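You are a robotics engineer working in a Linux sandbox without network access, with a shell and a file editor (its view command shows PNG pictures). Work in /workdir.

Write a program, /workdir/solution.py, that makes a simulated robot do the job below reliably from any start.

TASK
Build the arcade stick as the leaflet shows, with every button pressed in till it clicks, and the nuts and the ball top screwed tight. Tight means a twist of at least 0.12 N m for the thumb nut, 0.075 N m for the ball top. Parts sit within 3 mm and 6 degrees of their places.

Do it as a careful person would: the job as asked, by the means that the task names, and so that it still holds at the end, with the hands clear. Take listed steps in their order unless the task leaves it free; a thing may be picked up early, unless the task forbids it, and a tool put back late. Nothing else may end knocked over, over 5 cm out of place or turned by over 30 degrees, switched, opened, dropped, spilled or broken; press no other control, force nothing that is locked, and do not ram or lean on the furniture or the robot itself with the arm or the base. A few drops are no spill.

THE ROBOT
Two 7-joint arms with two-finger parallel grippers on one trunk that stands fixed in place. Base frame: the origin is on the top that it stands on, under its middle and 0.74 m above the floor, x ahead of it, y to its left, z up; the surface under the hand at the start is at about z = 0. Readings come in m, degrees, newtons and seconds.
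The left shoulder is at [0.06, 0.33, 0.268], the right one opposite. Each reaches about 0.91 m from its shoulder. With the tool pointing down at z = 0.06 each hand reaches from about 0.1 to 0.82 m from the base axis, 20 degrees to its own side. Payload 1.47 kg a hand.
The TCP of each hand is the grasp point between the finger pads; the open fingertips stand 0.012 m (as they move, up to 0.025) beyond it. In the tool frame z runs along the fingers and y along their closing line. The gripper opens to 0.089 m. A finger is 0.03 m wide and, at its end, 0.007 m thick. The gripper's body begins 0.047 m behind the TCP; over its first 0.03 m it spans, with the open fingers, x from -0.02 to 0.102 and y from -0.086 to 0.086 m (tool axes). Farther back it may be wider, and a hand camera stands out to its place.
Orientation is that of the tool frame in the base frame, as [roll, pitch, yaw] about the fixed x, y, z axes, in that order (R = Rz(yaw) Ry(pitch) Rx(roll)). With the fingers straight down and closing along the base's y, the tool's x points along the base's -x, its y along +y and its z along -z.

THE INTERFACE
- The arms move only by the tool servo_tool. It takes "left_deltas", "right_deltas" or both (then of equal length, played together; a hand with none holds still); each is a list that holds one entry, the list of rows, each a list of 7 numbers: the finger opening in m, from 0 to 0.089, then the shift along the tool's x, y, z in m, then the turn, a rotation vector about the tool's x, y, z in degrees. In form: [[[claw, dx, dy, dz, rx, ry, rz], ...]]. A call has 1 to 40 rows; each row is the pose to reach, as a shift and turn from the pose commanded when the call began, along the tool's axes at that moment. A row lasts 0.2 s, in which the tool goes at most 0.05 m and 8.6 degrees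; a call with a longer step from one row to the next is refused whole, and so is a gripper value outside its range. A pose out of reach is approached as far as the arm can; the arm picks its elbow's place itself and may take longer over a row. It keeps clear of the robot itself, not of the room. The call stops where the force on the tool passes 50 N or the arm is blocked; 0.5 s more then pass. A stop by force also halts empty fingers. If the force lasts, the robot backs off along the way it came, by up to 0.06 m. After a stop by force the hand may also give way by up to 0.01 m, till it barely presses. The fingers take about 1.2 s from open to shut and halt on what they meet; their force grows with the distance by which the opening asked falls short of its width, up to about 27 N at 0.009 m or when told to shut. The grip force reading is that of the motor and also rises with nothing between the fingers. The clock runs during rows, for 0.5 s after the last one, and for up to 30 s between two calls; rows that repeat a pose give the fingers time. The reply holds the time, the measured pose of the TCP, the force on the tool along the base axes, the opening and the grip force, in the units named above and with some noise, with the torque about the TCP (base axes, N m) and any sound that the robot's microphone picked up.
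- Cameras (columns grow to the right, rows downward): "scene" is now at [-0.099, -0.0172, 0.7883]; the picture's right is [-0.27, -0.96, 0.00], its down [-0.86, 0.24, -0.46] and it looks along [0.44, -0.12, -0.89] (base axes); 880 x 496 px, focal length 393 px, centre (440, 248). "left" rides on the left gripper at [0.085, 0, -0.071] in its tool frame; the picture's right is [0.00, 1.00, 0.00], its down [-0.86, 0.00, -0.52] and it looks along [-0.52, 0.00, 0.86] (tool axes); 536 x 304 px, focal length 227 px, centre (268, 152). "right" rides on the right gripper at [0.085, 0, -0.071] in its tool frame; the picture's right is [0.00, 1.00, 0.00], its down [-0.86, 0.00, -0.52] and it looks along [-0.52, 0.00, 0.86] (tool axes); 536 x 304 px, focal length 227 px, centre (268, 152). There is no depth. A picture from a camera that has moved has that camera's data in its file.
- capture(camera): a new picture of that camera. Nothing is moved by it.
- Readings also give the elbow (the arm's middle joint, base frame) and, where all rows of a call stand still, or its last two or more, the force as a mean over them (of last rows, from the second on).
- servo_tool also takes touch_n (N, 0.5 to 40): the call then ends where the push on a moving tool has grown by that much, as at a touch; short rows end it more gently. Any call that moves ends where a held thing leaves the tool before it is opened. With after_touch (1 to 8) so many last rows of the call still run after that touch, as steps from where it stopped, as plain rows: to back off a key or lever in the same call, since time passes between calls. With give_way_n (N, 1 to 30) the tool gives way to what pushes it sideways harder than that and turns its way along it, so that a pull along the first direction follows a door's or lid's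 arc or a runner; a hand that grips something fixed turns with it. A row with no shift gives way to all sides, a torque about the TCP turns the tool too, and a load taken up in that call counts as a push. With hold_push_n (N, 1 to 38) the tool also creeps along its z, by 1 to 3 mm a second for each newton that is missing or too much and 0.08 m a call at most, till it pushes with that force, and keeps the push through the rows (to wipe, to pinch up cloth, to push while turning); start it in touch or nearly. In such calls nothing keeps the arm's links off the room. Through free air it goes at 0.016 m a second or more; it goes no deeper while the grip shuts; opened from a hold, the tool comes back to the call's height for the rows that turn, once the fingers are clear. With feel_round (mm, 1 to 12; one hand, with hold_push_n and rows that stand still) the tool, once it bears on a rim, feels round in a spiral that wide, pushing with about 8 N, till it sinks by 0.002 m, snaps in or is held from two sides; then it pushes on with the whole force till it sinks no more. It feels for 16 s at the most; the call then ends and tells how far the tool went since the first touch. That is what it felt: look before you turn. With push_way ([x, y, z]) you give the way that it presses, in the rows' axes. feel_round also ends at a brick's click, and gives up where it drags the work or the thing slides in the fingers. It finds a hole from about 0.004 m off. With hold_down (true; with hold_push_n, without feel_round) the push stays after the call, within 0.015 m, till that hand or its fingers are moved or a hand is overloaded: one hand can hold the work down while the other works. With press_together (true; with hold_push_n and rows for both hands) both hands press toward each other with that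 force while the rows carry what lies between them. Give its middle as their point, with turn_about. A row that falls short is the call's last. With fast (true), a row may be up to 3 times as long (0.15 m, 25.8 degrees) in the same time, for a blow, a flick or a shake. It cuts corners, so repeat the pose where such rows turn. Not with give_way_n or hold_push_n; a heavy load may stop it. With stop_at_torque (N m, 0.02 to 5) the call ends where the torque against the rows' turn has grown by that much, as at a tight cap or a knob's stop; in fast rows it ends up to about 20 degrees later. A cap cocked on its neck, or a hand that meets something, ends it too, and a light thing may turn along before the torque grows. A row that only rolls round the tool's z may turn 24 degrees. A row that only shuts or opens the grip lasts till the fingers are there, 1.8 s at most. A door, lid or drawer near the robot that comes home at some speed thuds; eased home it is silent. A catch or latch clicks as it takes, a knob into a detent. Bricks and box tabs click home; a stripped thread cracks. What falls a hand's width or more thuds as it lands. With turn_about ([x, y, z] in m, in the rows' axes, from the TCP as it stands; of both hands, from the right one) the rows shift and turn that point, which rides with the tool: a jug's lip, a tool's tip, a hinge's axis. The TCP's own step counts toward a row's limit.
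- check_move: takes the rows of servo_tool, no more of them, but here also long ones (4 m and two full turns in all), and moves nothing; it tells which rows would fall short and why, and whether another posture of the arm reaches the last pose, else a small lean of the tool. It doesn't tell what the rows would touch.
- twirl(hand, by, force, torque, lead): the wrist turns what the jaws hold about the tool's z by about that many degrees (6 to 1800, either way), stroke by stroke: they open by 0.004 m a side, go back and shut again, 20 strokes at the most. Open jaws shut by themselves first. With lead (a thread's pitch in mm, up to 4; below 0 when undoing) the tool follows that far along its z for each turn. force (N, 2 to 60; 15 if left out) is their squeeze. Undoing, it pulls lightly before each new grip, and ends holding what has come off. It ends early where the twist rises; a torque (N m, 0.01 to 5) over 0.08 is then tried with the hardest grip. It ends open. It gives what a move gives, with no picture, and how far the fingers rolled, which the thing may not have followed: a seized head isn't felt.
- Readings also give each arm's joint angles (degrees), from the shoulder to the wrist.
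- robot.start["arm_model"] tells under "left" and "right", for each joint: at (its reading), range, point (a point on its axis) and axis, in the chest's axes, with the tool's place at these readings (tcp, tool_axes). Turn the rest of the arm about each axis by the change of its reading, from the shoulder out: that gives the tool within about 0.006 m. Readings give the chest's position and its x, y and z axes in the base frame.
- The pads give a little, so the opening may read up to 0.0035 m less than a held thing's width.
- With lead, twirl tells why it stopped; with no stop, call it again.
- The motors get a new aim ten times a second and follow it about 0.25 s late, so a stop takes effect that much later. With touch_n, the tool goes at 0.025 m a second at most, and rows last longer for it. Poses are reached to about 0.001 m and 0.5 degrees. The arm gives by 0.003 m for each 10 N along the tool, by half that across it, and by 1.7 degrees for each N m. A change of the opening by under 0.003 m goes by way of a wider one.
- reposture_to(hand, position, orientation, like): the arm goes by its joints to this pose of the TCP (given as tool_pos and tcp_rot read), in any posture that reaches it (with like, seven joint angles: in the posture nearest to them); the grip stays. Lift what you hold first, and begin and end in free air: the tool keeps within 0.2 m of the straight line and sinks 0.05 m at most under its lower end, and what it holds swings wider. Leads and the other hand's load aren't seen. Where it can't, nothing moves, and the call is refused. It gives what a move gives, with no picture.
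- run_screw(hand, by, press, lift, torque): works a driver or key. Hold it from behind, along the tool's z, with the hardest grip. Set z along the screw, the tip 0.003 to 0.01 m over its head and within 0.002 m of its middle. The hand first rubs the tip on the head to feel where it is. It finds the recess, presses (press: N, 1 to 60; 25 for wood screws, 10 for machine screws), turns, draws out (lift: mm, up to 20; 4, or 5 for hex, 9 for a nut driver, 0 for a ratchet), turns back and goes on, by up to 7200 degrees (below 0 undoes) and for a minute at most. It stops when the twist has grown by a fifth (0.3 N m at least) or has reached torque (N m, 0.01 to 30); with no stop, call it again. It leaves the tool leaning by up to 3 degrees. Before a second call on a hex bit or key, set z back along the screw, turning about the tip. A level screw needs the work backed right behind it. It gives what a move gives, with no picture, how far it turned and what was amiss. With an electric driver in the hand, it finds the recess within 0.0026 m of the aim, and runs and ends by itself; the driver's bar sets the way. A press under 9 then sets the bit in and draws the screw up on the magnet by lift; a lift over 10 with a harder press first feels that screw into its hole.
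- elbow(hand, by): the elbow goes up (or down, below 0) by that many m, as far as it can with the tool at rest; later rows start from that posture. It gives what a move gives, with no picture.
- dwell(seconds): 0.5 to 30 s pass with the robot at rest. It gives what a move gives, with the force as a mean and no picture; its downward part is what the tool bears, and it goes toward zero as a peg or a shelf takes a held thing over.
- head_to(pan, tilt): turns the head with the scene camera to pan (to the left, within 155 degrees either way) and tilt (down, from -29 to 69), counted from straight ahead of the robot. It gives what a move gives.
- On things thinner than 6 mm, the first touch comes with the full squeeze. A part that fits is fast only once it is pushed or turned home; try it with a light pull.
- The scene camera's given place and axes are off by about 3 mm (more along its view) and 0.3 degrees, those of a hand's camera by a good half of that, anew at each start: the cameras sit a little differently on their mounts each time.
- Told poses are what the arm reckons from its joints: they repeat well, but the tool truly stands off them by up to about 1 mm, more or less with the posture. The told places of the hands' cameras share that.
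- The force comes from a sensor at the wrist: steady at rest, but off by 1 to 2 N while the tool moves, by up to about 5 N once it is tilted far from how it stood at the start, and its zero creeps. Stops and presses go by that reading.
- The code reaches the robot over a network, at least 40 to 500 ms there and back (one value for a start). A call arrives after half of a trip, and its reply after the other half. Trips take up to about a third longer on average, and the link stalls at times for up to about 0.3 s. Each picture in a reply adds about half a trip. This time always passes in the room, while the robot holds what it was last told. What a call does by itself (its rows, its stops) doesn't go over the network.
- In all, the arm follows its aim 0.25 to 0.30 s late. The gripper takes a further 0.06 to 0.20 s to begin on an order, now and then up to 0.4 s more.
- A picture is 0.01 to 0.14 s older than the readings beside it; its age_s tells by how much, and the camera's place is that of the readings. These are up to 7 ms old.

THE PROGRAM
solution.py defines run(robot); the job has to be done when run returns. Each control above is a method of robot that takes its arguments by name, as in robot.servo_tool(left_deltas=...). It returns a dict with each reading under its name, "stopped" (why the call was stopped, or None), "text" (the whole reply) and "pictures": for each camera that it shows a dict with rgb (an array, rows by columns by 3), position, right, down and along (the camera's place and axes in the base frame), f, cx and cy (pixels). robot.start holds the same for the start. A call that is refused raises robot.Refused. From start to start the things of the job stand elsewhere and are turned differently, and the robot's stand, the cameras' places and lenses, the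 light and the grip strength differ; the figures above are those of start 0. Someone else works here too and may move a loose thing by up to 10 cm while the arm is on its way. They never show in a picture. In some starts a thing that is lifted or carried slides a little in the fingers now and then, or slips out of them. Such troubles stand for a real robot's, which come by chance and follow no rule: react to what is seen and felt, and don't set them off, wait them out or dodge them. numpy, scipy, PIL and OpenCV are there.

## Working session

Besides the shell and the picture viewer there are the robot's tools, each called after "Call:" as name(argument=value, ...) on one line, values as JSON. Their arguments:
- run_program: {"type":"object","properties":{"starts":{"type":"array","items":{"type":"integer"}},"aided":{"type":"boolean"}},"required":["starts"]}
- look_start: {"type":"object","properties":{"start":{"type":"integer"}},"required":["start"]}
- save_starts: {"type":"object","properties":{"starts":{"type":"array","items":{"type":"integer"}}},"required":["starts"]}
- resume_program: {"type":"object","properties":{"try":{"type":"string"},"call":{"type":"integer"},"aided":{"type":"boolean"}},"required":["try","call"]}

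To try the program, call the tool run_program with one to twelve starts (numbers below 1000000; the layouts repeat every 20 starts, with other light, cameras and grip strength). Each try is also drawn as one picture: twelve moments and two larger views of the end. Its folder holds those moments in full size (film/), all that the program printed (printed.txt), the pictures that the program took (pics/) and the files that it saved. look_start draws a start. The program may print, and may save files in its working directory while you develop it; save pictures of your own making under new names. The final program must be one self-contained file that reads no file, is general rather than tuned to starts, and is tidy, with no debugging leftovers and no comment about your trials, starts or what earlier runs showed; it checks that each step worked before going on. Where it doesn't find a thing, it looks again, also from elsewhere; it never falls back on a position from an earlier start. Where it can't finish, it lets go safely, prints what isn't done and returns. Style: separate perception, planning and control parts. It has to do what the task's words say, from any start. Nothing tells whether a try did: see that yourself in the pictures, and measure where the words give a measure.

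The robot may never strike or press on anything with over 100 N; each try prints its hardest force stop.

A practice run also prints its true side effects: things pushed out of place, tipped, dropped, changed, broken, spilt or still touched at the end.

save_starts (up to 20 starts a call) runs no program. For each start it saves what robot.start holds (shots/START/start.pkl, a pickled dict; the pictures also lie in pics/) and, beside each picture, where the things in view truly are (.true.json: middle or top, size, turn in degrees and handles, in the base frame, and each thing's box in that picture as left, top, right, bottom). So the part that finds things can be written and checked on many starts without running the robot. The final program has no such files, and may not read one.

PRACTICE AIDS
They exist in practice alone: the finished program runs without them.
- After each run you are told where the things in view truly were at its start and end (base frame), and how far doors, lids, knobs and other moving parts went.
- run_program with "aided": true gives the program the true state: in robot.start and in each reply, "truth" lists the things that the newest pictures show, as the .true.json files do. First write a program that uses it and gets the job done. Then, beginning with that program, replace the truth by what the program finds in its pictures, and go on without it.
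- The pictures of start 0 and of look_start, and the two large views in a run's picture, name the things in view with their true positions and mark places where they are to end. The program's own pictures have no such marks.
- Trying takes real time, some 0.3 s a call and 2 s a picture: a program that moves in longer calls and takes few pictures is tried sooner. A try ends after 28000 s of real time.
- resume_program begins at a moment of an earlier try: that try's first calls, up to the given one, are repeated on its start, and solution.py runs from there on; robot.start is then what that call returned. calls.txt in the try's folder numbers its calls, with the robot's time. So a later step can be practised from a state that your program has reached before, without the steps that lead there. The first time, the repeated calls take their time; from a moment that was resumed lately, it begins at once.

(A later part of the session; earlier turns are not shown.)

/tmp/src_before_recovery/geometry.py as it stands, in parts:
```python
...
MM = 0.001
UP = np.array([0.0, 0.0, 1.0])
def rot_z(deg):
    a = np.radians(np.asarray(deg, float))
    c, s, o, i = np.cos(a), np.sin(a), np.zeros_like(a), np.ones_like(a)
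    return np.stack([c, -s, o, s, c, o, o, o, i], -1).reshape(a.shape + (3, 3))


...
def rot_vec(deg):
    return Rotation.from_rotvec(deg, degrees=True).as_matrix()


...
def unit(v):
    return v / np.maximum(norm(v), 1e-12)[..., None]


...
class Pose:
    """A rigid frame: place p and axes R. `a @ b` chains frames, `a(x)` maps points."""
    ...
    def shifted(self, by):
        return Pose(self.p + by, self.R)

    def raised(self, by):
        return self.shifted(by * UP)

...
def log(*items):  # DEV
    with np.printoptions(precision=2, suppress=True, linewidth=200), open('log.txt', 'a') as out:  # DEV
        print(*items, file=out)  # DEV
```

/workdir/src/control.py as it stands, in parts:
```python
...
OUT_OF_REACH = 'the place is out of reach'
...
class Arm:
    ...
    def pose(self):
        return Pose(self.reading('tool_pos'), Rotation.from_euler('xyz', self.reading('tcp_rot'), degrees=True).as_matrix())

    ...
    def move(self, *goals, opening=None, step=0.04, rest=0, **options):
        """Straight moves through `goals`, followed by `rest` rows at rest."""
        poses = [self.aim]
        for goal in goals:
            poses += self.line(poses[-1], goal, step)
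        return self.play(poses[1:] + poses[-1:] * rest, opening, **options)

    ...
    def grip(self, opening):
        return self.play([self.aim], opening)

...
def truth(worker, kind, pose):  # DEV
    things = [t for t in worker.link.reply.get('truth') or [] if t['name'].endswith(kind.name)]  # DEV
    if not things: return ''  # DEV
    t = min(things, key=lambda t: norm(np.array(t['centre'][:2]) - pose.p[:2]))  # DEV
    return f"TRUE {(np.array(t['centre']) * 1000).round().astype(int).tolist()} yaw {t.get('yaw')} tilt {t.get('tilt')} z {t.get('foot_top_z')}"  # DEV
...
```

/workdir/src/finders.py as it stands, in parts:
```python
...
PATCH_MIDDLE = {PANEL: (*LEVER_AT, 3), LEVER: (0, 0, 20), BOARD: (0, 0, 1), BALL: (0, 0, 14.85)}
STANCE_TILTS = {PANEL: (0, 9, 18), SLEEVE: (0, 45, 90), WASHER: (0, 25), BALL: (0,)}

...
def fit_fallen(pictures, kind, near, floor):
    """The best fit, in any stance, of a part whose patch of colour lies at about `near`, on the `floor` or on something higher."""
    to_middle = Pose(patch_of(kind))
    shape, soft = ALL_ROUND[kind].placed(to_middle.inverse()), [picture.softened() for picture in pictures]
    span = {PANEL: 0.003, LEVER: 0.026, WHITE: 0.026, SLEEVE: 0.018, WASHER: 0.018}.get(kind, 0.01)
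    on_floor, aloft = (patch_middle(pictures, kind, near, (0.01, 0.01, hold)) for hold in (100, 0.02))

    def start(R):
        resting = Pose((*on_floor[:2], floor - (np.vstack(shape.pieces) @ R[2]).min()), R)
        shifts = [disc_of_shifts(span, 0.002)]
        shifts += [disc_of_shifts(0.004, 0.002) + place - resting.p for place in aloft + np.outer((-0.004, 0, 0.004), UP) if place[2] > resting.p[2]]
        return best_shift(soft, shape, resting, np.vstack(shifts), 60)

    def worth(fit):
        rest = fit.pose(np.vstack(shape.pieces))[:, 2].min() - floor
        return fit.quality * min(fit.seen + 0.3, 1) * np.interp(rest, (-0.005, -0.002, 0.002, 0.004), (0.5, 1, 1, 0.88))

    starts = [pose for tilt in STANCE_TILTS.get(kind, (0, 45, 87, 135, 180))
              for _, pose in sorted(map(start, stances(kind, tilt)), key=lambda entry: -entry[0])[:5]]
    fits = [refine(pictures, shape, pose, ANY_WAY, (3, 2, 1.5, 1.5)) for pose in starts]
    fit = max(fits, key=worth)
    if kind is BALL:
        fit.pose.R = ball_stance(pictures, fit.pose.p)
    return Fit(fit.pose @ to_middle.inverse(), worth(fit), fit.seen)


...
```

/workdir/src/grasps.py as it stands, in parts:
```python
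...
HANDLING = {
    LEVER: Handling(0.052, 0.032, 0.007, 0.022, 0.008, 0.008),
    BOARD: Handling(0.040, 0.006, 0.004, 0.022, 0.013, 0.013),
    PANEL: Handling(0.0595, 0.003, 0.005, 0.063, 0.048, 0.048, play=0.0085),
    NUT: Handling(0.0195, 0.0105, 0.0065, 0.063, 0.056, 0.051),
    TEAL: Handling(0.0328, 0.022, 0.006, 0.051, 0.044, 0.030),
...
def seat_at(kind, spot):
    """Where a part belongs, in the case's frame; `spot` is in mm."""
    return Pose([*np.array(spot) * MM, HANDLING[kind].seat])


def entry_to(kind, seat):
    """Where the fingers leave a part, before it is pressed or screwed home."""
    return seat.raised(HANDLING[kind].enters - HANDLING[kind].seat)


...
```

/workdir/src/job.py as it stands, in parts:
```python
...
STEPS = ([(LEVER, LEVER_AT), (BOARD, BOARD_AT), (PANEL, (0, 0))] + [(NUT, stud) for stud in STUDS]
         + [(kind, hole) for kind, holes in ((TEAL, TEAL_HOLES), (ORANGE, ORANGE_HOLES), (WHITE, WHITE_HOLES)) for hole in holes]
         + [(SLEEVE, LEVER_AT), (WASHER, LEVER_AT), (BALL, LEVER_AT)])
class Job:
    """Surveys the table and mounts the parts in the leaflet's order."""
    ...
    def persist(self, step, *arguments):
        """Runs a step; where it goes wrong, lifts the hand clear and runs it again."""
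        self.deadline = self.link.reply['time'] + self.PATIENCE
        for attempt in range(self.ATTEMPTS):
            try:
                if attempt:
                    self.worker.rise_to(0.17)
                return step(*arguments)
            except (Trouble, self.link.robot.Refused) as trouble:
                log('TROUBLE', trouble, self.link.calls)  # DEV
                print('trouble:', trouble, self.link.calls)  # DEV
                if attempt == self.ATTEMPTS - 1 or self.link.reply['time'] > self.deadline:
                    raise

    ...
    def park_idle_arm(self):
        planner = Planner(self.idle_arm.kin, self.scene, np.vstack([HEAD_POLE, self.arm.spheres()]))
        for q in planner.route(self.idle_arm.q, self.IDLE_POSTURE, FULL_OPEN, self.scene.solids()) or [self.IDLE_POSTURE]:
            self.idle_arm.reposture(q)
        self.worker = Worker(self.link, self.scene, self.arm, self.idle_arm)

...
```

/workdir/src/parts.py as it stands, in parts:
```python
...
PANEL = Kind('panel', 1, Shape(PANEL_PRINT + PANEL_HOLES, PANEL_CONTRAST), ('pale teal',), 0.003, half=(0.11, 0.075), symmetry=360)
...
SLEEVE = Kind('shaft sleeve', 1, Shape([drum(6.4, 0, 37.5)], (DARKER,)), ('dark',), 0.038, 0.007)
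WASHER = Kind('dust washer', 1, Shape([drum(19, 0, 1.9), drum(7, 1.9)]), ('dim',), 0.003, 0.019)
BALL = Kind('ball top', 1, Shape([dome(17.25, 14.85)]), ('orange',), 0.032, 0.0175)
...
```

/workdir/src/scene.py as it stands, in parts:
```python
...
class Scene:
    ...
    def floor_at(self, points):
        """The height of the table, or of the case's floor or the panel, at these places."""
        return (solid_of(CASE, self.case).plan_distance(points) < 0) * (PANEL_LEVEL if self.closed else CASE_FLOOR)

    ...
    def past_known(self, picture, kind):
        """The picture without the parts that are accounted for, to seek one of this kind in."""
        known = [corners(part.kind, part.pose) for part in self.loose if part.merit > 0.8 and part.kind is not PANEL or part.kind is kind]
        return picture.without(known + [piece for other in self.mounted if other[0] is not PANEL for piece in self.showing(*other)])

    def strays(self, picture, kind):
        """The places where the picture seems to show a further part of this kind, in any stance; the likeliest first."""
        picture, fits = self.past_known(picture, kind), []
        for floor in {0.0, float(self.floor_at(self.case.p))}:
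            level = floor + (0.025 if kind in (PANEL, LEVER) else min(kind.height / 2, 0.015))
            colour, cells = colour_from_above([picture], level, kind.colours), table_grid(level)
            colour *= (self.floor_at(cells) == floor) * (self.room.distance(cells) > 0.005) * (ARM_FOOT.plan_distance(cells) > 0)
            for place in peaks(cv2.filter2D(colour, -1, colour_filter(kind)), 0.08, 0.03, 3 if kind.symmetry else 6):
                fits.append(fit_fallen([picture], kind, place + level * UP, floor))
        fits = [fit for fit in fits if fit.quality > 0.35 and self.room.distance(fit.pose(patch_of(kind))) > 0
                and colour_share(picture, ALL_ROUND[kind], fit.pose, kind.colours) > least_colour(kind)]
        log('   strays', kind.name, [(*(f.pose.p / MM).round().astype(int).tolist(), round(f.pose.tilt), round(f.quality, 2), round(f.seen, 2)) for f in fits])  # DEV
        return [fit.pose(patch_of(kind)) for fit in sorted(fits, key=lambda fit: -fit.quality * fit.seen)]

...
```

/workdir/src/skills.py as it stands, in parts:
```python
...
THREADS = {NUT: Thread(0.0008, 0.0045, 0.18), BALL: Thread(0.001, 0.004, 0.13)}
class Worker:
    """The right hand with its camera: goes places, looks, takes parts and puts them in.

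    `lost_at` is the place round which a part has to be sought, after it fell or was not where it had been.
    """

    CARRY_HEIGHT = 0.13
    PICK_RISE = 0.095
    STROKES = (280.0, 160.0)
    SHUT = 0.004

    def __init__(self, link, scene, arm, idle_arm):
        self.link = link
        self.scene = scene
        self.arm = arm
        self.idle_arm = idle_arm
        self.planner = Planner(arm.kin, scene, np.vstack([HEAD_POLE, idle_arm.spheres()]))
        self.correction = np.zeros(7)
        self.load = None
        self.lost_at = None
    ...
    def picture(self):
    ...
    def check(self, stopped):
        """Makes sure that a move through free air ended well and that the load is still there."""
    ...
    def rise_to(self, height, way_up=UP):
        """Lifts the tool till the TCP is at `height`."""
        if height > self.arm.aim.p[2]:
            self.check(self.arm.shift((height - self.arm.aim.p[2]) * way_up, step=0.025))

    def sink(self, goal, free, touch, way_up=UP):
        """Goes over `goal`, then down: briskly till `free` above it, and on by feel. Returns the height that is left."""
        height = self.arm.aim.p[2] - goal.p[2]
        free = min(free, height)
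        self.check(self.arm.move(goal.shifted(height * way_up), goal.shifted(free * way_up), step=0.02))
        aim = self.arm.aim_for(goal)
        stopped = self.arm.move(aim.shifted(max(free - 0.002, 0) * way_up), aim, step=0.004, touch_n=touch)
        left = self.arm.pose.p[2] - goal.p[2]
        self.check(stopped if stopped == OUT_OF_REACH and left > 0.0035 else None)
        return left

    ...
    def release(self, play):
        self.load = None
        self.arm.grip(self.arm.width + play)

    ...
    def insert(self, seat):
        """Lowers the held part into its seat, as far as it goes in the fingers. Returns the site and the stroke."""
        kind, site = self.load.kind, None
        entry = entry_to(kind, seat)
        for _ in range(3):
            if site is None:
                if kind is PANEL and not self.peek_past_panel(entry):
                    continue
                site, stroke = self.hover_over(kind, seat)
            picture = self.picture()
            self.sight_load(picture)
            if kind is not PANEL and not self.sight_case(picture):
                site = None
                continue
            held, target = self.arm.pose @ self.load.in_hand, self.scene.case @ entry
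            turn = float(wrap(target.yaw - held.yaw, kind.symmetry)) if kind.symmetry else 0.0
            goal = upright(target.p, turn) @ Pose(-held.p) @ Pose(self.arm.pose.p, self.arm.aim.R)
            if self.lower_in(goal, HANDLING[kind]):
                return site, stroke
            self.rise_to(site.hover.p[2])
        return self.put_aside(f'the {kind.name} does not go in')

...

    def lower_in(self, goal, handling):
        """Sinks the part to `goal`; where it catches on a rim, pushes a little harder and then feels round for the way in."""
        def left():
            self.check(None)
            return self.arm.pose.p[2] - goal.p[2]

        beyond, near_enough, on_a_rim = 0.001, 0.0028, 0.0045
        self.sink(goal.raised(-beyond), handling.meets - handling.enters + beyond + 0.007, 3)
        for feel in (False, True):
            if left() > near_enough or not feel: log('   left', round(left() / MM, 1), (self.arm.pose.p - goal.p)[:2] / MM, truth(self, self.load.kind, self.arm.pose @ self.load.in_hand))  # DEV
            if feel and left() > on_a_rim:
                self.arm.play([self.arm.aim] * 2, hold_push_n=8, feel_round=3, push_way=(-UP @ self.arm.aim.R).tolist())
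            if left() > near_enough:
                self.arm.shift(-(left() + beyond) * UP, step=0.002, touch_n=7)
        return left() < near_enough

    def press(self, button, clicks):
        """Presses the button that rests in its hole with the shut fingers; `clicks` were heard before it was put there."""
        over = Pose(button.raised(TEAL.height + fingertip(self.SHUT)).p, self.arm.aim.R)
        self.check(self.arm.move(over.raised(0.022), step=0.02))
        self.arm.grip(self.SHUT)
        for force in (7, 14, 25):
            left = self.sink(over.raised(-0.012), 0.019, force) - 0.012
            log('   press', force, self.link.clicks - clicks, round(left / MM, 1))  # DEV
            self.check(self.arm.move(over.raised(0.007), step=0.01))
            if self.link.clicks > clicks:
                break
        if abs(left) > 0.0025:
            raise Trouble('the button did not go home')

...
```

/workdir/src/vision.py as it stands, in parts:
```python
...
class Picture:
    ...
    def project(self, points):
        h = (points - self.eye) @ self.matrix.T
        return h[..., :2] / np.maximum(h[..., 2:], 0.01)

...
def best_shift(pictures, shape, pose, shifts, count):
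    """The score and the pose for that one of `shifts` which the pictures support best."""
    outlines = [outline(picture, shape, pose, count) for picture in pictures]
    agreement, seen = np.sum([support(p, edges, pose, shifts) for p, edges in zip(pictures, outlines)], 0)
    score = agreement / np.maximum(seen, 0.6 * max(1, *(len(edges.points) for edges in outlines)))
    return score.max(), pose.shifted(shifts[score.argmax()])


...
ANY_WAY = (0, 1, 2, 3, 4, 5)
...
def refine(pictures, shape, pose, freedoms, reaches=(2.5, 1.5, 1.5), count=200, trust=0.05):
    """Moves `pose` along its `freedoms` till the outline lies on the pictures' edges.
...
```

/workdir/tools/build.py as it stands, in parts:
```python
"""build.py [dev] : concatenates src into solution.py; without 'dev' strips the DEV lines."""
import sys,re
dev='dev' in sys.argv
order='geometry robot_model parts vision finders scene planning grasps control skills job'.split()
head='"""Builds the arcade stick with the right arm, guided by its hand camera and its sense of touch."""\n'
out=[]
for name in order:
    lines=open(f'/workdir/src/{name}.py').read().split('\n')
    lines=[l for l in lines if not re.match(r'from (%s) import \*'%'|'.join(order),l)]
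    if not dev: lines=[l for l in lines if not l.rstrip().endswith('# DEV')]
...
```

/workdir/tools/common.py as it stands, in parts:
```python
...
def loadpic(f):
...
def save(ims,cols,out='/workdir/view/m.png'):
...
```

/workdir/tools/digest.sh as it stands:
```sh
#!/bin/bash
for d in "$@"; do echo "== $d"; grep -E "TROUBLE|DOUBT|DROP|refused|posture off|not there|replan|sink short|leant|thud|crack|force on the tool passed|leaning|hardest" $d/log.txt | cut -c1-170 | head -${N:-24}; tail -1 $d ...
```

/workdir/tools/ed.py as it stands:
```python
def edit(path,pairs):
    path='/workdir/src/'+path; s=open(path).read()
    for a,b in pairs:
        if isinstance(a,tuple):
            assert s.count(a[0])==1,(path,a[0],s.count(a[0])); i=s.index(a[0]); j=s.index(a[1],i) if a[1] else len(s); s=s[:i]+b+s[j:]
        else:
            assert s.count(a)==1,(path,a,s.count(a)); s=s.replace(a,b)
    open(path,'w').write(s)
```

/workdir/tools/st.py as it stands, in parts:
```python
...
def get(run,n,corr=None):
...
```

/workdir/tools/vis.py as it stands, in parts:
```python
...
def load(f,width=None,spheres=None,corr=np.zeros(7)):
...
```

```bash
cd /workdir && N=16 tools/digest.sh runs/035* | grep -v leaning; grep -n -A60 "STEP dust washer" runs/035_start84/log.txt | cut -c1-190; tail -22 runs/035_start84/log.txt | cut -c1-200
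```

```text
== runs/035_start84
     # 85 servo_tool 140.4 ['heard: thud'] [-0.3 -0.3  0. ]
   posture off [  26.4   14.8   14.5  115.    -4.6   50.4 -105.5] [ -24.  -51.   27.  166.   23.   64. -107.]
TROUBLE the encoder board slipped out of the fingers 87
   refused [ 43. -20. -25. 142.  71.  -8. -87.] [ 64. -30. -34. 147. 112. -35. -96.]
TROUBLE the dust washer slipped out of the fingers 630
TROUBLE no dust washer is to be seen within reach 941
TROUBLE the arm was stopped: the place is out of reach 942
TROUBLE the arm was stopped: the place is out of reach 943
TROUBLE the arm was stopped: the place is out of reach 944
TROUBLE the arm was stopped: the place is out of reach 945
The hand could not withdraw: the arm was stopped: the place is out of reach.
== runs/035_start85
   refused [ 36. -21. -26. 144.  72.  -8. -87.] [ 60. -31. -34. 148. 112. -35. -96.]
   refused [ 62.   5. -79. 139.  57.  22. -19.] [ 66.  -9. -69. 144.  90.  -5. -62.]
   refused [ 62.  -7. -65. 144.  90.  -4. -61.] [  69.  -25.  -56.  148.  120.  -34. -104.]
The arcade stick is built.
== runs/035_start86
   not there
   refused [  -5.  -30.  -17.  152.   75.   -8. -122.] [  24.  -35.  -30.  152.  113.  -36. -129.]
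The arcade stick is built.
== runs/035_start87
   refused [102.  16. -88. 147. -76.  -9.  41.] [ 116.   28. -111.  149. -113.  -36.   60.]
   refused [ 104.   17. -125.  143.   19.   48.   25.] [ 79.  -1. -82. 130.  10.  56. -32.]
The arcade stick is built.
367:STEP dust washer [-58  -6] 613 1071.6
368- approach dust washer [ 500.99 -127.12   10.  ]  0 1.5 0.0375 0.014
369-  picture 617 1076.4 [ 501.  -127.   126.8] [ 23.  10.   2. 122.  -1.  48. 100.]
370-   seen [ 501.23 -125.8    10.  ] 0.0 0.94 TRUE [502, -126, 11] yaw 98.0 tilt 0 z [0.01, 0.013]
371-   grip 0.0374 [-0.63 -0.3  -0.72]
372- hover dust washer 9.5 0.0
373-  picture 624 1086.7 [ 258.2 -222.   151. ] [ 23. -48.   6. 168.   5.  61. 100.]
374-      held0 [-1.1  -0.51  0.  ] 0.8 slid [-0.93 -1.09  0.77] 0.84
375-   held [0.22 1.19 0.01] [ 257.61 -222.2   130.  ] -0.0 lean 0.3 0.8 0.8 TRUE [259, -222, 131] yaw 98.0 tilt 1 z [0.13, 0.133]
376-   case [ 264.62 -280.11] -89.99 0.92 0.37
377-     # 626 servo_tool 1090.3 ['stopped in row 7 touch'] [-0.1 -0.3  1.9]
378-   left 25.5 [0.6  0.51] TRUE [260, -221, 81] yaw 98.0 tilt 1 z [0.08, 0.083]
379-     # 627 servo_tool 1091.6 ['stopped in row 4 touch'] [-0.1 -0.6  1.4]
380-   left 25.3 [0.9  0.31] TRUE [260, -222, 81] yaw 97.0 tilt 1 z [0.079, 0.083]
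381-     # 628 servo_tool 1100.7 ['the right tool went since the first touch: [-0.0023, 0.0002, -0.0058]', 'stopped in row 2 (right hand): it sank and bears again, or is held from two sides'
382-     # 629 servo_tool 1102.0 ['stopped in row 3 touch'] [ 0.2 -0.4  1.1]
383-TROUBLE the dust washer slipped out of the fingers 630
384- hover dust washer 7.4 0.0
385-  picture 634 1107.2 [ 258.5 -222.5  151.9] [ 23. -49.   6. 168.   5.  61.  99.]
386-   case [ 264.71 -280.16] -90.01 0.92 0.37
387-   sits dust washer [-1.08  0.48] 0.13 0.61 colour 0.61
388-   sits dust washer [-3.34  4.21] 0.22 0.69 colour 0.58
389-SEEK dust washer [ 258.24 -221.12] 634
390-  picture 638 1112.0 [ 227.3 -203.   185.5] [ 63. -59.   7. 171. -26.  73. 105.]
391-   strays dust washer [(309, 131, 9, 21, np.float64(0.44), 0.57), (244, 111, 9, 26, np.float64(0.51), 0.81), (307, 127, 7, 31, np.float64(0.51), 0.83), (316, -430, 7, 32, np.float64(0.38
392-  picture 642 1119.6 [ 271.2 -242.6  172.2] [ 33. -50. -10. 165.  -9.  65.  90.]
393-  picture 645 1124.4 [ 280.5 -210.9  172. ] [ 38. -44.  -9. 162.  -7.  61.   5.]
394-  picture 648 1128.7 [ 248.9 -202.4  172.5] [ 37. -50.  -3. 166.  -2.  64. -84.]
395-   identify dust washer [ 260.88 -235.8    52.09] axis [-0.01 -0.05  1.  ] 3.0 0.36 0.69
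396-  picture 652 1134.9 [287.8 139.  117. ] [ 59.  17.   5. 114.  -2.  49. -84.]
397-  picture 655 1139.2 [318.4 146.7 116.9] [ 54.  21.   8. 109.  -4.  51.   4.]
398-  picture 658 1144.2 [326.9 116.8 116.7] [ 50.  17.   9. 114.  -4.  49.  92.]
399-   identify dust washer [323.96 126.82   8.22] axis [-0.35  0.14  0.93] 22.3 0.24 1.0
400-  picture 662 1150.5 [ 327.2 -263.4  185.7] [ 34. -54.  -2. 172. -36.  53.  82.]
401-   strays dust washer [(220, -424, 9, 23, np.float64(0.41), 1.0), (220, -424, 9, 24, np.float64(0.42), 1.0)]
402-  picture 666 1158.6 [ 239.1 -436.1  118.2] [-12. -54. -22. 174. -21.  59.  15.]
403-  picture 669 1164.4 [ 224.7 -421.7  120.1] [-11. -45.  -6. 171. -17.  66. 143.]
404-  picture 672 1171.8 [ 330.2 -417.8   90.6] [  -8.  -23.  -11.  164.   -7.   39. -103.]
405-   identify dust washer [ 213.41 -415.97    9.81] axis [-0.46 -0.18  0.87] 29.5 0.28 1.0
406-  picture 677 1178.8 [ 194.7 -161.4  185.4] [  45.  -28.  -11.  150.   13.   83. -148.]
407-   strays dust washer [(70, -39, 9, 24, np.float64(0.36), 0.76), (313, 129, 10, 27, np.float64(0.48), 1.0)]
408-  picture 681 1190.5 [ 81.7 -58.4 118.1] [ 75. -31.  11. 164.   8.  46. 139.]
409-  picture 684 1195.9 [169.2 -88.6  90.6] [ 63. -27.   3. 168.   2.  40.   4.]
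410-  picture 688 1200.8 [   9.3 -131.7   90.7] [ 89. -49.  21. 178.  21.  51. -60.]
411-   identify dust washer [ 66.82 -33.28   9.48] axis [0.48 0.01 0.88] 28.8 0.26 0.52
412-  picture 693 1209.9 [313.8 -33.8 185.7] [ 42. -22.  18. 152. -34.  37.  84.]
413-   strays dust washer [(361, -243, 7, 29, np.float64(0.38), 1.0), (251, -238, 60, 29, np.float64(0.63), 0.51), (252, -237, 61, 30, np.float64(0.65), 0.51), (255, -231, 68, 34, np.float64
414-  picture 697 1218.3 [ 373.4 -262.9  116.4] [ 22. -19. -10. 156.  -5.  43.  76.]
415-  picture 700 1223.5 [ 381.6 -231.7  116.8] [ 20. -16.  -3. 153.  -1.  42. -12.]
416-  picture 703 1228.2 [ 350.1 -223.2  116.7] [  20.  -22.   -0.  158.   -0.   43. -100.]
417-   identify dust washer [ 332.61 -241.69    7.16] axis [-0.27  0.1   0.96] 16.9 0.22 1.0
418-  picture 707 1233.7 [ 241.  -217.8  169. ] [ 27. -55.   5. 168.   4.  67. -92.]
419-  picture 710 1238.5 [ 272.5 -225.9  169.5] [ 20. -47.   6. 164.   5.  63.  -8.]
420-  picture 713 1242.8 [ 263.8 -257.1  169.4] [ 14. -54.   6. 167.   5.  66.  75.]
421-   identify dust washer [ 271.37 -223.3    60.62] axis [ 0.42 -0.02  0.91] 25.1 0.34 0.69
422-  picture 717 1248.4 [ 318.9 -251.6  185.2] [ 24. -56.  13. 173. -22.  50.  76.]
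423-   strays dust washer [(218, -423, 8, 31, np.float64(0.35), 1.0)]
424-  picture 720 1254.3 [ 314.2 -504.3  185.2] [-35. -50. -12. 172.  21.  36. -59.]
425-   strays dust washer [(239, -415, 7, 27, np.float64(0.43), 0.75), (321, -389, 8, 24, np.float64(0.39), 1.0), (365, -685, 9, 32, np.float64(0.36), 1.0)]
426-  picture 724 1262.2 [ 331.8 -368.2  117.2] [-14. -30.   6. 164.   5.  46. -72.]
427-  picture 727 1267.2 [ 340.  -399.5  117.2] [-14. -26.   0. 162.   0.  45.  16.]
  picture 917 1579.6 [ 223.6 -319.5  169.7] [-56. -25.  55. 145.  12.  97. 164.]
   strays dust washer [(255, -416, 7, 29, np.float64(0.42), 0.91), (218, -417, 7, 26, np.float64(0.39), 0.92), (73, -40, 7, 24, np.float64(0.41), 0.58), (268, -209, 60, 30, np.float64(0.5), 0.59), (26
  picture 920 1589.2 [176.5 -83.9 185.4] [  26.  -20.   19.  144.   27.   81. -148.]
   strays dust washer [(322, 217, 7, 25, np.float64(0.38), 0.7), (199, 238, 9, 30, np.float64(0.4), 0.62), (314, 123, 9, 30, np.float64(0.56), 0.85), (262, -207, 62, 26, np.float64(0.45), 0.72), (264,
  picture 924 1596.0 [301.9 206.2 116.5] [  63.   29.    4.   96.   -2.   54. -143.]
  picture 927 1600.1 [310.2 237.3 116.2] [ 69.  35.  -4.  86.   2.  58. -55.]
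  picture 930 1604.2 [341.5 229.2 116.1] [66. 37. -3. 84.  2. 59. 32.]
   identify dust washer [335.74 219.03   7.96] axis [-0.49  0.1   0.87] 29.8 0.3 1.0
  picture 934 1608.2 [219.6 249.6 118.3] [75. 31. -1. 92.  1. 56. 44.]
  picture 937 1612.5 [210.7 218.5 118.1] [ 81.  25.  -7. 102.   4.  53. 132.]
  picture 941 1619.7 [139.  145.1  91.1] [ 76.  14.   5. 125.  -2.  42. -68.]
   identify dust washer [202.65 220.51   7.97] axis [ 0.4  -0.24  0.88] 28.1 0.29 1.0
TROUBLE no dust washer is to be seen within reach 941
     # 942 servo_tool 1621.6 ['right hand out of reach, approached as far as the arm can: row 4 (row 4: the arm would meet the other arm; short by 0.005 m and 0.0 degrees)'] [ 0.  -0.8  0.8]
TROUBLE the arm was stopped: the place is out of reach 942
     # 943 servo_tool 1622.4 ['right hand out of reach, approached as far as the arm can: row 1 (row 1: the arm would meet the other arm; short by 0.004 m and 0.0 degrees)'] [-0.5 -0.5  1.1]
TROUBLE the arm was stopped: the place is out of reach 943
     # 944 servo_tool 1623.3 ['right hand out of reach, approached as far as the arm can: row 1 (row 1: the arm would meet the other arm; short by 0.005 m and 0.0 degrees)'] [-0.4 -0.7  1. ]
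TROUBLE the arm was stopped: the place is out of reach 944
     # 945 servo_tool 1624.1 ['right hand out of reach, approached as far as the arm can: row 1 (row 1: the arm would meet the other arm; short by 0.005 m and 0.0 degrees)'] [-0.4 -0.7  1.1]
TROUBLE the arm was stopped: the place is out of reach 945
     # 946 servo_tool 1625.0 ['right hand out of reach, approached as far as the arm can: row 1 (row 1: the arm would meet the other arm; short by 0.017 m and 0.0 degrees)'] [-0.4 -0.6  1.1]
```

```bash
cd /workdir && cat > /tmp/a.py <<'E'
import sys; sys.path.insert(0,'/workdir/tools')
from st import *
ims=[]
for n in (624,634,642,645,648,707):
    p=get('035_start84',n); im=loadpic(p.file)['rgb']; c=p.project(np.array([.259,-.222,.085 if n!=624 else .12])).astype(int)
    x,y=np.clip(c-(70,55),0,(536-140,304-110)); ims.append(cv2.resize(im[y:y+110,x:x+140],None,fx=3,fy=3,interpolation=cv2.INTER_CUBIC))
    print(n,[(t['centre'],t.get('tilt'),t.get('foot_top_z')) for t in p.truth if 'washer' in t['name'] and 'stand' not in t['name']])
save(ims,3)
E
python3 /tmp/a.py; for r in runs/03[145]*; do echo $r; awk '/^STEP/{k=$2} /^   left/{printf "%s:%s(%s %s %s) ", k,$2,$3,$4,$5}' $r/log.txt | sed 's/TRUE//g' | tr ' ' '\n' | tr '\n' ' ' | grep -oE "[a-z]+:([3-9]|[1-9][0-9])\.[0-9]\(\[[^]]*\]" | tr '\n' ' '; echo; done
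```

```text
624 [([0.259, -0.222, 0.131], 1, [0.13, 0.133])]
634 [([0.261, -0.221, 0.078], 44, [0.059, 0.097])]
642 [([0.261, -0.221, 0.078], 44, [0.059, 0.097])]
645 [([0.261, -0.221, 0.078], 44, [0.059, 0.097])]
648 [([0.261, -0.221, 0.078], 44, [0.059, 0.097])]
707 [([0.261, -0.221, 0.078], 44, [0.059, 0.097])]
runs/031_start65
encoder:9.4([-0.95 -0.24] panel:13.2([ 0.47 -0.31] panel:12.7([0.67 0.09] thumb:7.0([ 0.93 -0.03] thumb:6.9([0.63 0.17] thumb:7.1([ 0.3 -0.43] thumb:7.1([ 0.5 -0.53] teal:4.6([ 0.36 -0.09] teal:4.6([0.26 0.29] orange:4.0([ 0.37 -0.22] orange:8.4([ 0.66 -0.82] orange:8.3([ 0.86 -0.52] white:3.9([-0.31 0.23] shaft:44.5([0.88 0.89] shaft:44.4([0.88 0.49] shaft:44.4([ 0.19 -0.19] shaft:44.4([0.69 0.01] shaft:42.3([0.39 0.08] shaft:33.6([0.59 0.98] dust:24.7([-0.16 0.12] 
runs/031_start68
lever:9.4([-0.24 -0.29] encoder:6.8([ 0.63 -0.66] encoder:6.8([ 0.93 -0.66] panel:13.8([-0.1 0.42] panel:13.6([-0.2 0.42] thumb:6.9([0. 0.91] thumb:6.9([0.2 1.01] 
runs/031_start75
encoder:6.8([ 0.14 -0.2) panel:-0.2([0.82 0.24] thumb:6.1([-0.01 0.04] thumb:6.0([ 0.04 -0.24] thumb:6.4([ 0.06 -0.39] thumb:6.5([0.67 0.3 ] thumb:5.8([ 0.87 -0.2) teal:-0.8([0.02 0.54] teal:4.4([ 0.34 -0.06] teal:3.9([0.24 0.14] orange:4.1([ 0.3 -0.07] white:4.8([0.64 0.43] white:3.3([ 0.53 -0.15] shaft:36.8([0.05 0.59] shaft:36.8([0.45 0.59] dust:25.3([ 0.05 -0.48] dust:25.1([ 0.35 -0.48] ball:5.5([ 0.54 -0.46] 
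runs/031_start76
encoder:6.7([ 0.34 -0.33] 
runs/034_start80

runs/034_start81
thumb:6.5([-0.28 -0.43] thumb:6.1([ 0.99 -0.04] thumb:7.0([0.56 1.22] thumb:7.0([0.56 1.32] white:4.0([0.19 0.31] shaft:36.8([0.24 0.33] shaft:36.8([0.44 0.53] dust:25.4([0.39 0.08] dust:25.3([ 0.69 -0.02] 
runs/034_start82
encoder:6.9([-0.52 -0.36] thumb:5.6([-0.37 0.45] thumb:5.6([-0.17 0.55] orange:4.7([0.64 0.02] white:3.8([ 0.63 -0.41] shaft:39.8([-0.35 -0.07] ball:5.6([0.75 0.48] 
runs/034_start83
panel:4.0([0.6 0.14] thumb:6.0([-0.12 0.38] thumb:6.7([-0.16 -0.25] teal:3.7([0.09 0.19] teal:3.2([ 0.69 -0.24] orange:4.2([0.22 0.07] white:4.1([ 0.67 -0.21] shaft:37.1([0.69 0. ] shaft:37.1([ 1.19 -0.1) dust:25.6([ 0.81 -0.27] dust:25.3([0.81 0.13] 
runs/035_start84
thumb:6.7([ 0.28 -0.02] thumb:6.8([0.58 0.18] thumb:6.0([ 0.01 -0.51] thumb:7.2([ 1.37 -0.16] thumb:7.2([ 1.27 -0.06] thumb:6.2([0.13 0.33] teal:7.0([0. 0.66] teal:3.6([0.31 0.16] teal:4.9([ 0.3 -0.11] orange:4.9([-0.04 -0.19] shaft:40.2([ 0.5 -0.62] shaft:40.0([ 1. -0.12] dust:25.5([0.6 0.51] dust:25.3([0.9 0.31] 
runs/035_start85
lever:7.2([ 0.08 -0.43] encoder:6.5([-0.53 0.11] panel:14.4([ 0.82 -0.43] thumb:5.5([-0.11 -0.02] thumb:6.9([0.59 0.55] thumb:5.9([1.09 0.95] thumb:6.5([0.36 0.73] thumb:6.5([0.66 0.43] teal:4.3([ 0.2 -0.28] teal:4.2([0.68 0.1 ] teal:3.8([ 0.48 -0.) teal:-0.8([ 0.54 -0.41] shaft:39.6([0.05 0.46] shaft:39.6([0.45 0.76] 
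runs/035_start86
lever:9.4([ 0.76 -0.26] panel:13.1([0.37 0.7 ] panel:13.0([0.47 0.5 ] thumb:6.0([0.23 0.4 ] thumb:6.0([0.33 0.3 ] thumb:7.0([0.66 0.5 ] thumb:6.5([0.86 0.3 ] thumb:6.8([ 0.66 -0.94] thumb:6.8([ 0.56 -0.84] teal:3.8([-0.04 -0.03] teal:3.8([-0.11 0. ] teal:4.6([0.45 0.04] teal:4.7([0.45 0.04] orange:3.9([ 0.23 -0.42] white:3.7([ 0.14 -0.01] white:4.3([0.15 0.23] dust:25.0([-0.48 -0.1 ] 
runs/035_start87
lever:9.1([0.49 0.52] panel:12.3([ 0.55 -0.05] panel:12.2([ 0.95 -0.15] teal:4.0([ 0.21 -0.22] 
```

View /workdir/view/m.png

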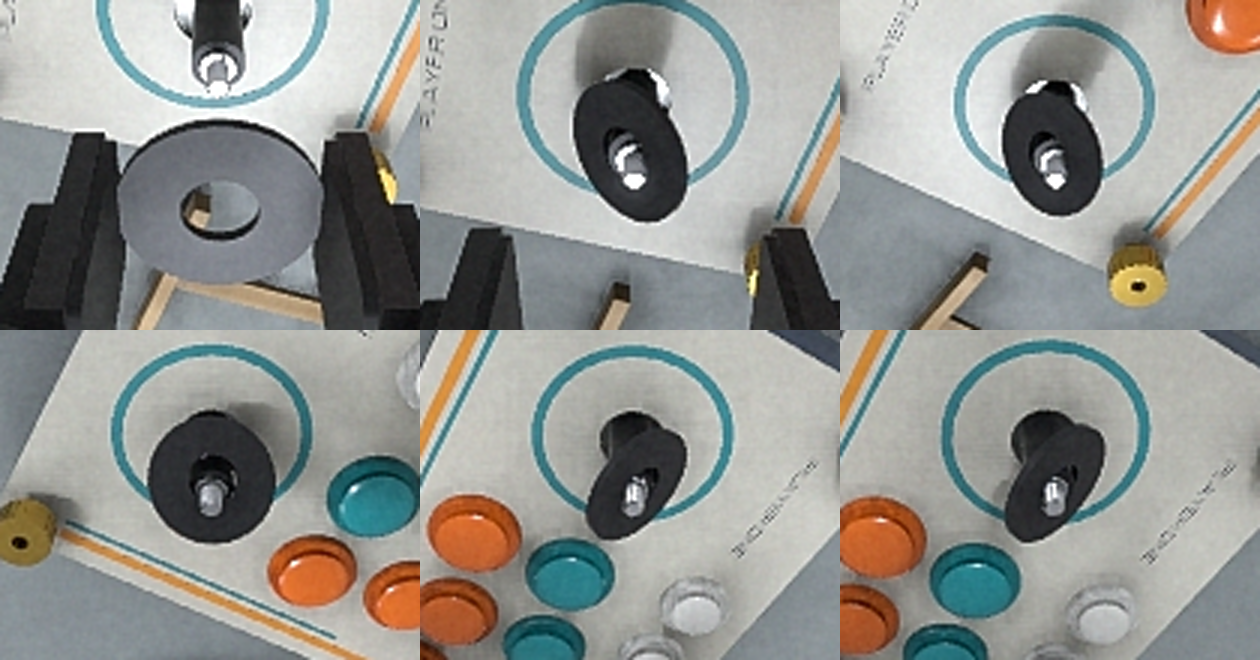

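```bash
cd /workdir && python3 - <<'E'
import sys; sys.path.insert(0,'tools')
from ed import edit
edit('skills.py',[
('''        """Lifts the tool till the TCP is at `height`."""
        if height > self.arm.aim.p[2]:
            self.check(self.arm.shift((height - self.arm.aim.p[2]) * way_up, step=0.025))
''','''        """Lifts the tool till the TCP is at `height`, or as far as the arm can."""
        if height > self.arm.aim.p[2]:
            stopped = self.arm.shift((height - self.arm.aim.p[2]) * way_up, step=0.025)
            self.check(None if stopped == OUT_OF_REACH else stopped)
'''),
("def sink(self, goal, free, touch, way_up=UP):","def sink(self, goal, free, touch, way_up=UP, step=0.004):"),
("aim, step=0.004, touch_n=touch)","aim, step=step, touch_n=touch)"),
("if self.lower_in(goal, HANDLING[kind]):","if self.lower_in(goal):"),
("    def lower_in(self, goal, handling):","    def lower_in(self, goal):"),
('''        beyond, near_enough, on_a_rim = 0.001, 0.0028, 0.0045
        self.sink(goal.raised(-beyond), handling.meets - handling.enters + beyond + 0.007, 3)
''','''        handling, beyond, near_enough, on_a_rim = HANDLING[self.load.kind], 0.001, 0.0028, 0.0045
        free = handling.meets - handling.enters + beyond + 0.007
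        if self.load.kind is not WASHER:
            self.sink(goal.raised(-beyond), free, 3)
        elif not self.dab_in(goal, free):
            return False
'''),
('''    def press(self, button, clicks):''','''    def dab_in(self, goal, free):
        """Tries spots round `goal` with light touches till the washer, too thin to be rubbed round, goes over the sleeve."""
        rim = HANDLING[SLEEVE].seat + SLEEVE.height - HANDLING[WASHER].enters
        for shift in self.DABS:
            left = self.sink(goal.shifted(shift), free, 2.5, step=0.002)
            log('   dab', shift / MM, round(left / MM, 1), (self.arm.pose.p - goal.p)[:2] / MM, truth(self, WASHER, self.arm.pose @ self.load.in_hand))  # DEV
            if left < rim - 0.008:
                return True
            self.rise_to(goal.p[2] + max(left, rim) + 0.004)
        return False

    def press(self, button, clicks):'''),
('''    SHUT = 0.004
''','''    SHUT = 0.004
    DABS = [radius * MM * rot_z(angle)[:, 0] for radius, step in ((0, 360), (1.0, 60), (1.9, 40)) for angle in range(0, 360, step)]
'''),
])
E
cat > /tmp/a.py <<'E'
import sys; sys.path.insert(0,'/workdir/tools')
from st import *
import finders
for ns in ((642,645,648),(707,710,713),(638,),(693,)):
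  ps=[get('035_start84',n) for n in ns]; sc=ps[0].scene
  pics=[sc.past_known(p,WASHER) for p in ps]
  for tilts in ((0,25),(0,25,45)):
    finders.STANCE_TILTS[WASHER]=tilts
    for near in ((.259,-.222,.078),(.259,-.222,.065)):
        f=fit_fallen(pics,WASHER,np.array(near),.051); print(ns,tilts,near,f.pose.p*1000,round(f.pose.tilt),round(f.quality,2),round(f.seen,2))
E
python3 /tmp/a.py
```

```text
(642, 645, 648) (0, 25) (0.259, -0.222, 0.078) [ 260.84 -235.82   51.95] 3 0.35 0.69
(642, 645, 648) (0, 25) (0.259, -0.222, 0.065) [ 260.94 -235.81   52.21] 3 0.36 0.68
(642, 645, 648) (0, 25, 45) (0.259, -0.222, 0.078) [ 250.86 -224.15   64.5 ] 44 0.36 0.61
(642, 645, 648) (0, 25, 45) (0.259, -0.222, 0.065) [ 256.55 -223.46   72.25] 40 0.43 0.62
(707, 710, 713) (0, 25) (0.259, -0.222, 0.078) [ 270.52 -232.78   59.33] 30 0.35 0.74
(707, 710, 713) (0, 25) (0.259, -0.222, 0.065) [ 269.69 -232.52   58.32] 29 0.34 0.72
(707, 710, 713) (0, 25, 45) (0.259, -0.222, 0.078) [ 264.98 -229.5    63.8 ] 40 0.39 0.67
(707, 710, 713) (0, 25, 45) (0.259, -0.222, 0.065) [ 259.88 -220.51   66.18] 39 0.36 0.61
(638,) (0, 25) (0.259, -0.222, 0.078) [ 259.32 -222.71   62.77] 37 0.76 0.69
(638,) (0, 25) (0.259, -0.222, 0.065) [ 259.33 -222.69   62.99] 37 0.77 0.69
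(638,) (0, 25, 45) (0.259, -0.222, 0.078) [ 259.08 -222.2    72.75] 42 0.82 0.66
(638,) (0, 25, 45) (0.259, -0.222, 0.065) [ 259.09 -222.22   72.72] 42 0.82 0.66
(693,) (0, 25) (0.259, -0.222, 0.078) [ 257.31 -226.13   72.67] 38 0.65 0.51
(693,) (0, 25) (0.259, -0.222, 0.065) [ 255.93 -229.04   69.47] 36 0.65 0.51
(693,) (0, 25, 45) (0.259, -0.222, 0.078) [ 258.69 -223.17   75.97] 44 0.7 0.52
(693,) (0, 25, 45) (0.259, -0.222, 0.065) [ 257.66 -225.35   73.55] 43 0.67 0.5
```

```bash
cd /workdir && python3 - <<'E'
import sys; sys.path.insert(0,'tools')
from ed import edit
edit('finders.py',[
("WASHER: (0, 25), BALL","WASHER: (0, 20, 45), BALL"),
('''    fits = [refine(pictures, shape, pose, ANY_WAY, (3, 2, 1.5, 1.5)) for pose in starts]
''','''    for picture in pictures * (len(pictures) > 1):
        pose = fit_fallen([picture], kind, near, floor).pose @ to_middle
        along_the_ray = np.outer(np.arange(-0.006, 0.036, 0.0015), unit(picture.eye - pose.p))
        starts.append(best_shift(soft, shape, pose, along_the_ray, 60)[1])
    fits = [refine(pictures, shape, pose, ANY_WAY, (3, 2, 1.5, 1.5)) for pose in starts]
'''),
])
E
cat > /tmp/a.py <<'E'
import sys; sys.path.insert(0,'/workdir/tools')
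from st import *
for ns in ((642,645,648),(707,710,713),(652,655,658),(666,669,672)):
    ps=[get('035_start84',n) for n in ns]; sc=ps[0].scene
    pics=[sc.past_known(p,WASHER) for p in ps]; near={642:(.259,-.222,.063),707:(.251,-.238,.06),652:(.309,.131,.009),666:(.22,-.424,.009)}[ns[0]]
    t=time.time(); f=fit_fallen(pics,WASHER,np.array(near),float(sc.floor_at(np.array(near)))); print(ns,near,f.pose.p*1000,round(f.pose.tilt),round(f.quality,2),round(f.seen,2),round(time.time()-t,1))
E
python3 /tmp/a.py; cat tools/fallen_bench2.py; timeout 500 python3 tools/fallen_bench2.py 033_start45 'white button' | tail -12 | cut -c1-200
```

```text
(642, 645, 648) (0.259, -0.222, 0.063) [ 259.59 -221.58   77.29] 43 0.77 0.62 0.9
(707, 710, 713) (0.251, -0.238, 0.06) [ 259.63 -221.66   76.96] 43 0.77 0.64 0.9
(652, 655, 658) (0.309, 0.131, 0.009) [343.62 129.12  12.94] 52 0.37 1.0 0.9
(666, 669, 672) (0.22, -0.424, 0.009) [ 223.19 -415.15   13.3 ] 47 0.32 1.0 0.9
"""Re-fits every examine of a run (pictures between 'strays' and 'identify')."""
from dropset import *
import re
def examines(run):
    ns=[]; last=None
    for l in open(f'/workdir/runs/{run}/log.txt'):
        if l.startswith('  picture'): ns.append(int(l.split()[1]))
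        if l.startswith('   strays'): first=ns[-1]; ns=[]
        m=re.match(r'   identify (.*?) \[(.*?)\].*\] ([\d.]+) ([\d.]+) ([\d.]+)',l)
        if m:
            if ns: yield KN[m.group(1)],np.array(m.group(2).split(),float)*MM,float(m.group(3)),float(m.group(4)),ns[-3:],first
            ns=[]
if __name__=='__main__':
    run=sys.argv[1]; seen=collections=__import__('collections').Counter()
    for kind,p0,tilt,q,ns,first in examines(run):
        if len(sys.argv)>2 and sys.argv[2] not in kind.name: continue
        ps=[get(run,n) for n in ns]; sc=ps[-1].scene
        T=[t for p in ps for t in p.truth if t['name'].endswith(kind.name)]
        t=min(T,key=lambda t:norm(np.array(t['centre'][:2])-p0[:2]),default=None)
        real=t is not None and norm(np.array(t['centre'][:2])-p0[:2])<.04
        key=(kind.name,t['tilt'],t['centre'][2]>.04) if real else (kind.name,'decoy'); seen[key]+=1
        if seen[key]>(4 if real else 7): continue
        place=p0+(0,0,.01*(tilt<100)); floor=float(sc.floor_at(place)); t0=time.time()
        fit=fit_fallen([sc.past_known(p,kind) for p in ps],kind,place,floor)
        mid=corners(kind,fit.pose); mid=(mid.min(0)+mid.max(0))/2
        print(ns[0],f"{kind.name:14s} was {tilt:5.1f} {q:.2f} now {fit.pose.tilt:5.1f} q {fit.quality:.2f} seen {fit.seen:.2f} {time.time()-t0:.1f}s",*(('true',t['tilt'],(mid-t['centre'])/MM) if real else ('DECOY',mid/MM)))
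2497 white button   was 139.9 0.24 now  52.5 q 0.29 seen 1.00 1.7s DECOY [ 563.04 -373.13   14.98]
2507 white button   was  86.2 0.27 now  93.2 q 0.33 seen 1.00 1.6s DECOY [ 556.66 -454.51   12.03]
2521 white button   was  82.4 0.63 now  83.0 q 0.62 seen 1.00 1.6s true 84 [-0.16  0.5   0.74]
2550 white button   was  92.1 0.50 now  78.8 q 0.66 seen 1.00 1.6s true 84 [ 0.49 -1.08  1.12]
2579 white button   was  78.3 0.63 now  77.9 q 0.63 seen 1.00 1.7s true 84 [ 0.07 -0.3   1.19]
2608 white button   was  78.3 0.66 now  79.2 q 0.66 seen 1.00 1.7s true 84 [ 0.17 -0.6   0.51]
4016 white button   was   4.2 0.61 now   4.9 q 0.61 seen 1.00 1.7s true 0 [ 0.43 -0.26  0.68]
4063 white button   was  89.0 0.37 now  88.9 q 0.34 seen 1.00 1.8s DECOY [268.03 121.67  10.98]
4073 white button   was  45.5 0.19 now 175.3 q 0.23 seen 0.44 1.8s DECOY [ 203.81 -184.78   62.74]
4083 white button   was  50.9 0.23 now  53.1 q 0.45 seen 1.00 1.8s DECOY [ 318.39 -297.98   65.36]
4982 white button   was 137.9 0.38 now  42.4 q 0.50 seen 1.00 0.3s DECOY [ 144.31 -300.4    17.82]
4989 white button   was  93.4 0.24 now  89.2 q 0.29 seen 1.00 1.9s DECOY [237.4  296.8   34.33]
```

```bash
cd /workdir && python3 - <<'E'
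import sys; sys.path.insert(0,'tools')
from ed import edit
edit('scene.py',[
("fits = [fit for fit in fits if fit.quality > 0.35 and self.room","fits = [fit for fit in fits if fit.quality > (0.55 if kind is WASHER else 0.35) and self.room"),
])
E
cat > exp/lift.py <<'E'
TIME_CAP=2700; Job.PATIENCE=330.
def run(robot):
    job=Job(robot); job.park_idle_arm(); job.persist(job.survey); w=job.worker; arm=job.arm; sc=job.scene
    rng=np.random.default_rng(int(abs(sc.case.p[1]+sc.loose[3].pose.p[0])*10000)+SEED); armed=[False]; original=Worker.rise_to
    def rise_to(self,height,way_up=UP):
        if armed[0] and self.load is not None:
            armed[0]=False; kind=self.load.kind; h=rng.uniform(.45,1)*(height-arm.aim.p[2]); shut=arm.opening
            top=arm.aim.shifted(h*way_up); arm.move(top,step=.025)
            a=rng.uniform(0,6.28); lean=rng.uniform(0,5 if kind is PANEL else 14)
            arm.move(Pose(top.p,rot_vec(lean*np.array([np.cos(a),np.sin(a),0]))@top.R))
            arm.move(arm.aim.raised(.012),step=.004,opening=arm.width+.006); arm.grip(shut); arm.move(top.raised(.012))
            log('DROPPED',kind.name,top.p/MM,round(lean))
            self.check(None)
        return original(self,height,way_up)
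    Worker.rise_to=rise_to; Worker.screw=lambda self,kind,pose,stroke:(self.release(.009))
    for k,(kind,spot) in enumerate(STEPS):
        log('STEP',kind.name,spot,job.link.calls,job.link.reply['time']); armed[0]=k in DROP
        seat=seat_at(kind,spot)
        if kind in THREADS: seat=entry_to(kind,seat); HANDLING[kind].seat=HANDLING[kind].enters
        try: job.persist(job.mount,kind,seat)
        except (Trouble,robot.Refused) as e:
            log('GAVE UP',kind.name,e); print('gave up',kind.name,e)
            if kind is PANEL: return
            if w.load: w.release(.01)
            w.rise_to(.17); w.lost_at=None
            sc.mounted.append((kind,seat))
SEED=0; DROP=[0,1,2,3,5,7,11,13,15,16,17,18]
E
python3 tools/build.py dev exp/lift.py; sed -i "s/                print('trouble:', trouble, self.link.calls)  # DEV/                if 'slipped' not in str(trouble): print('trouble:', trouble, self.link.calls)  # DEV/" src/job.py; python3 tools/build.py dev exp/lift.py
```

```text
2419 lines
2419 lines
```

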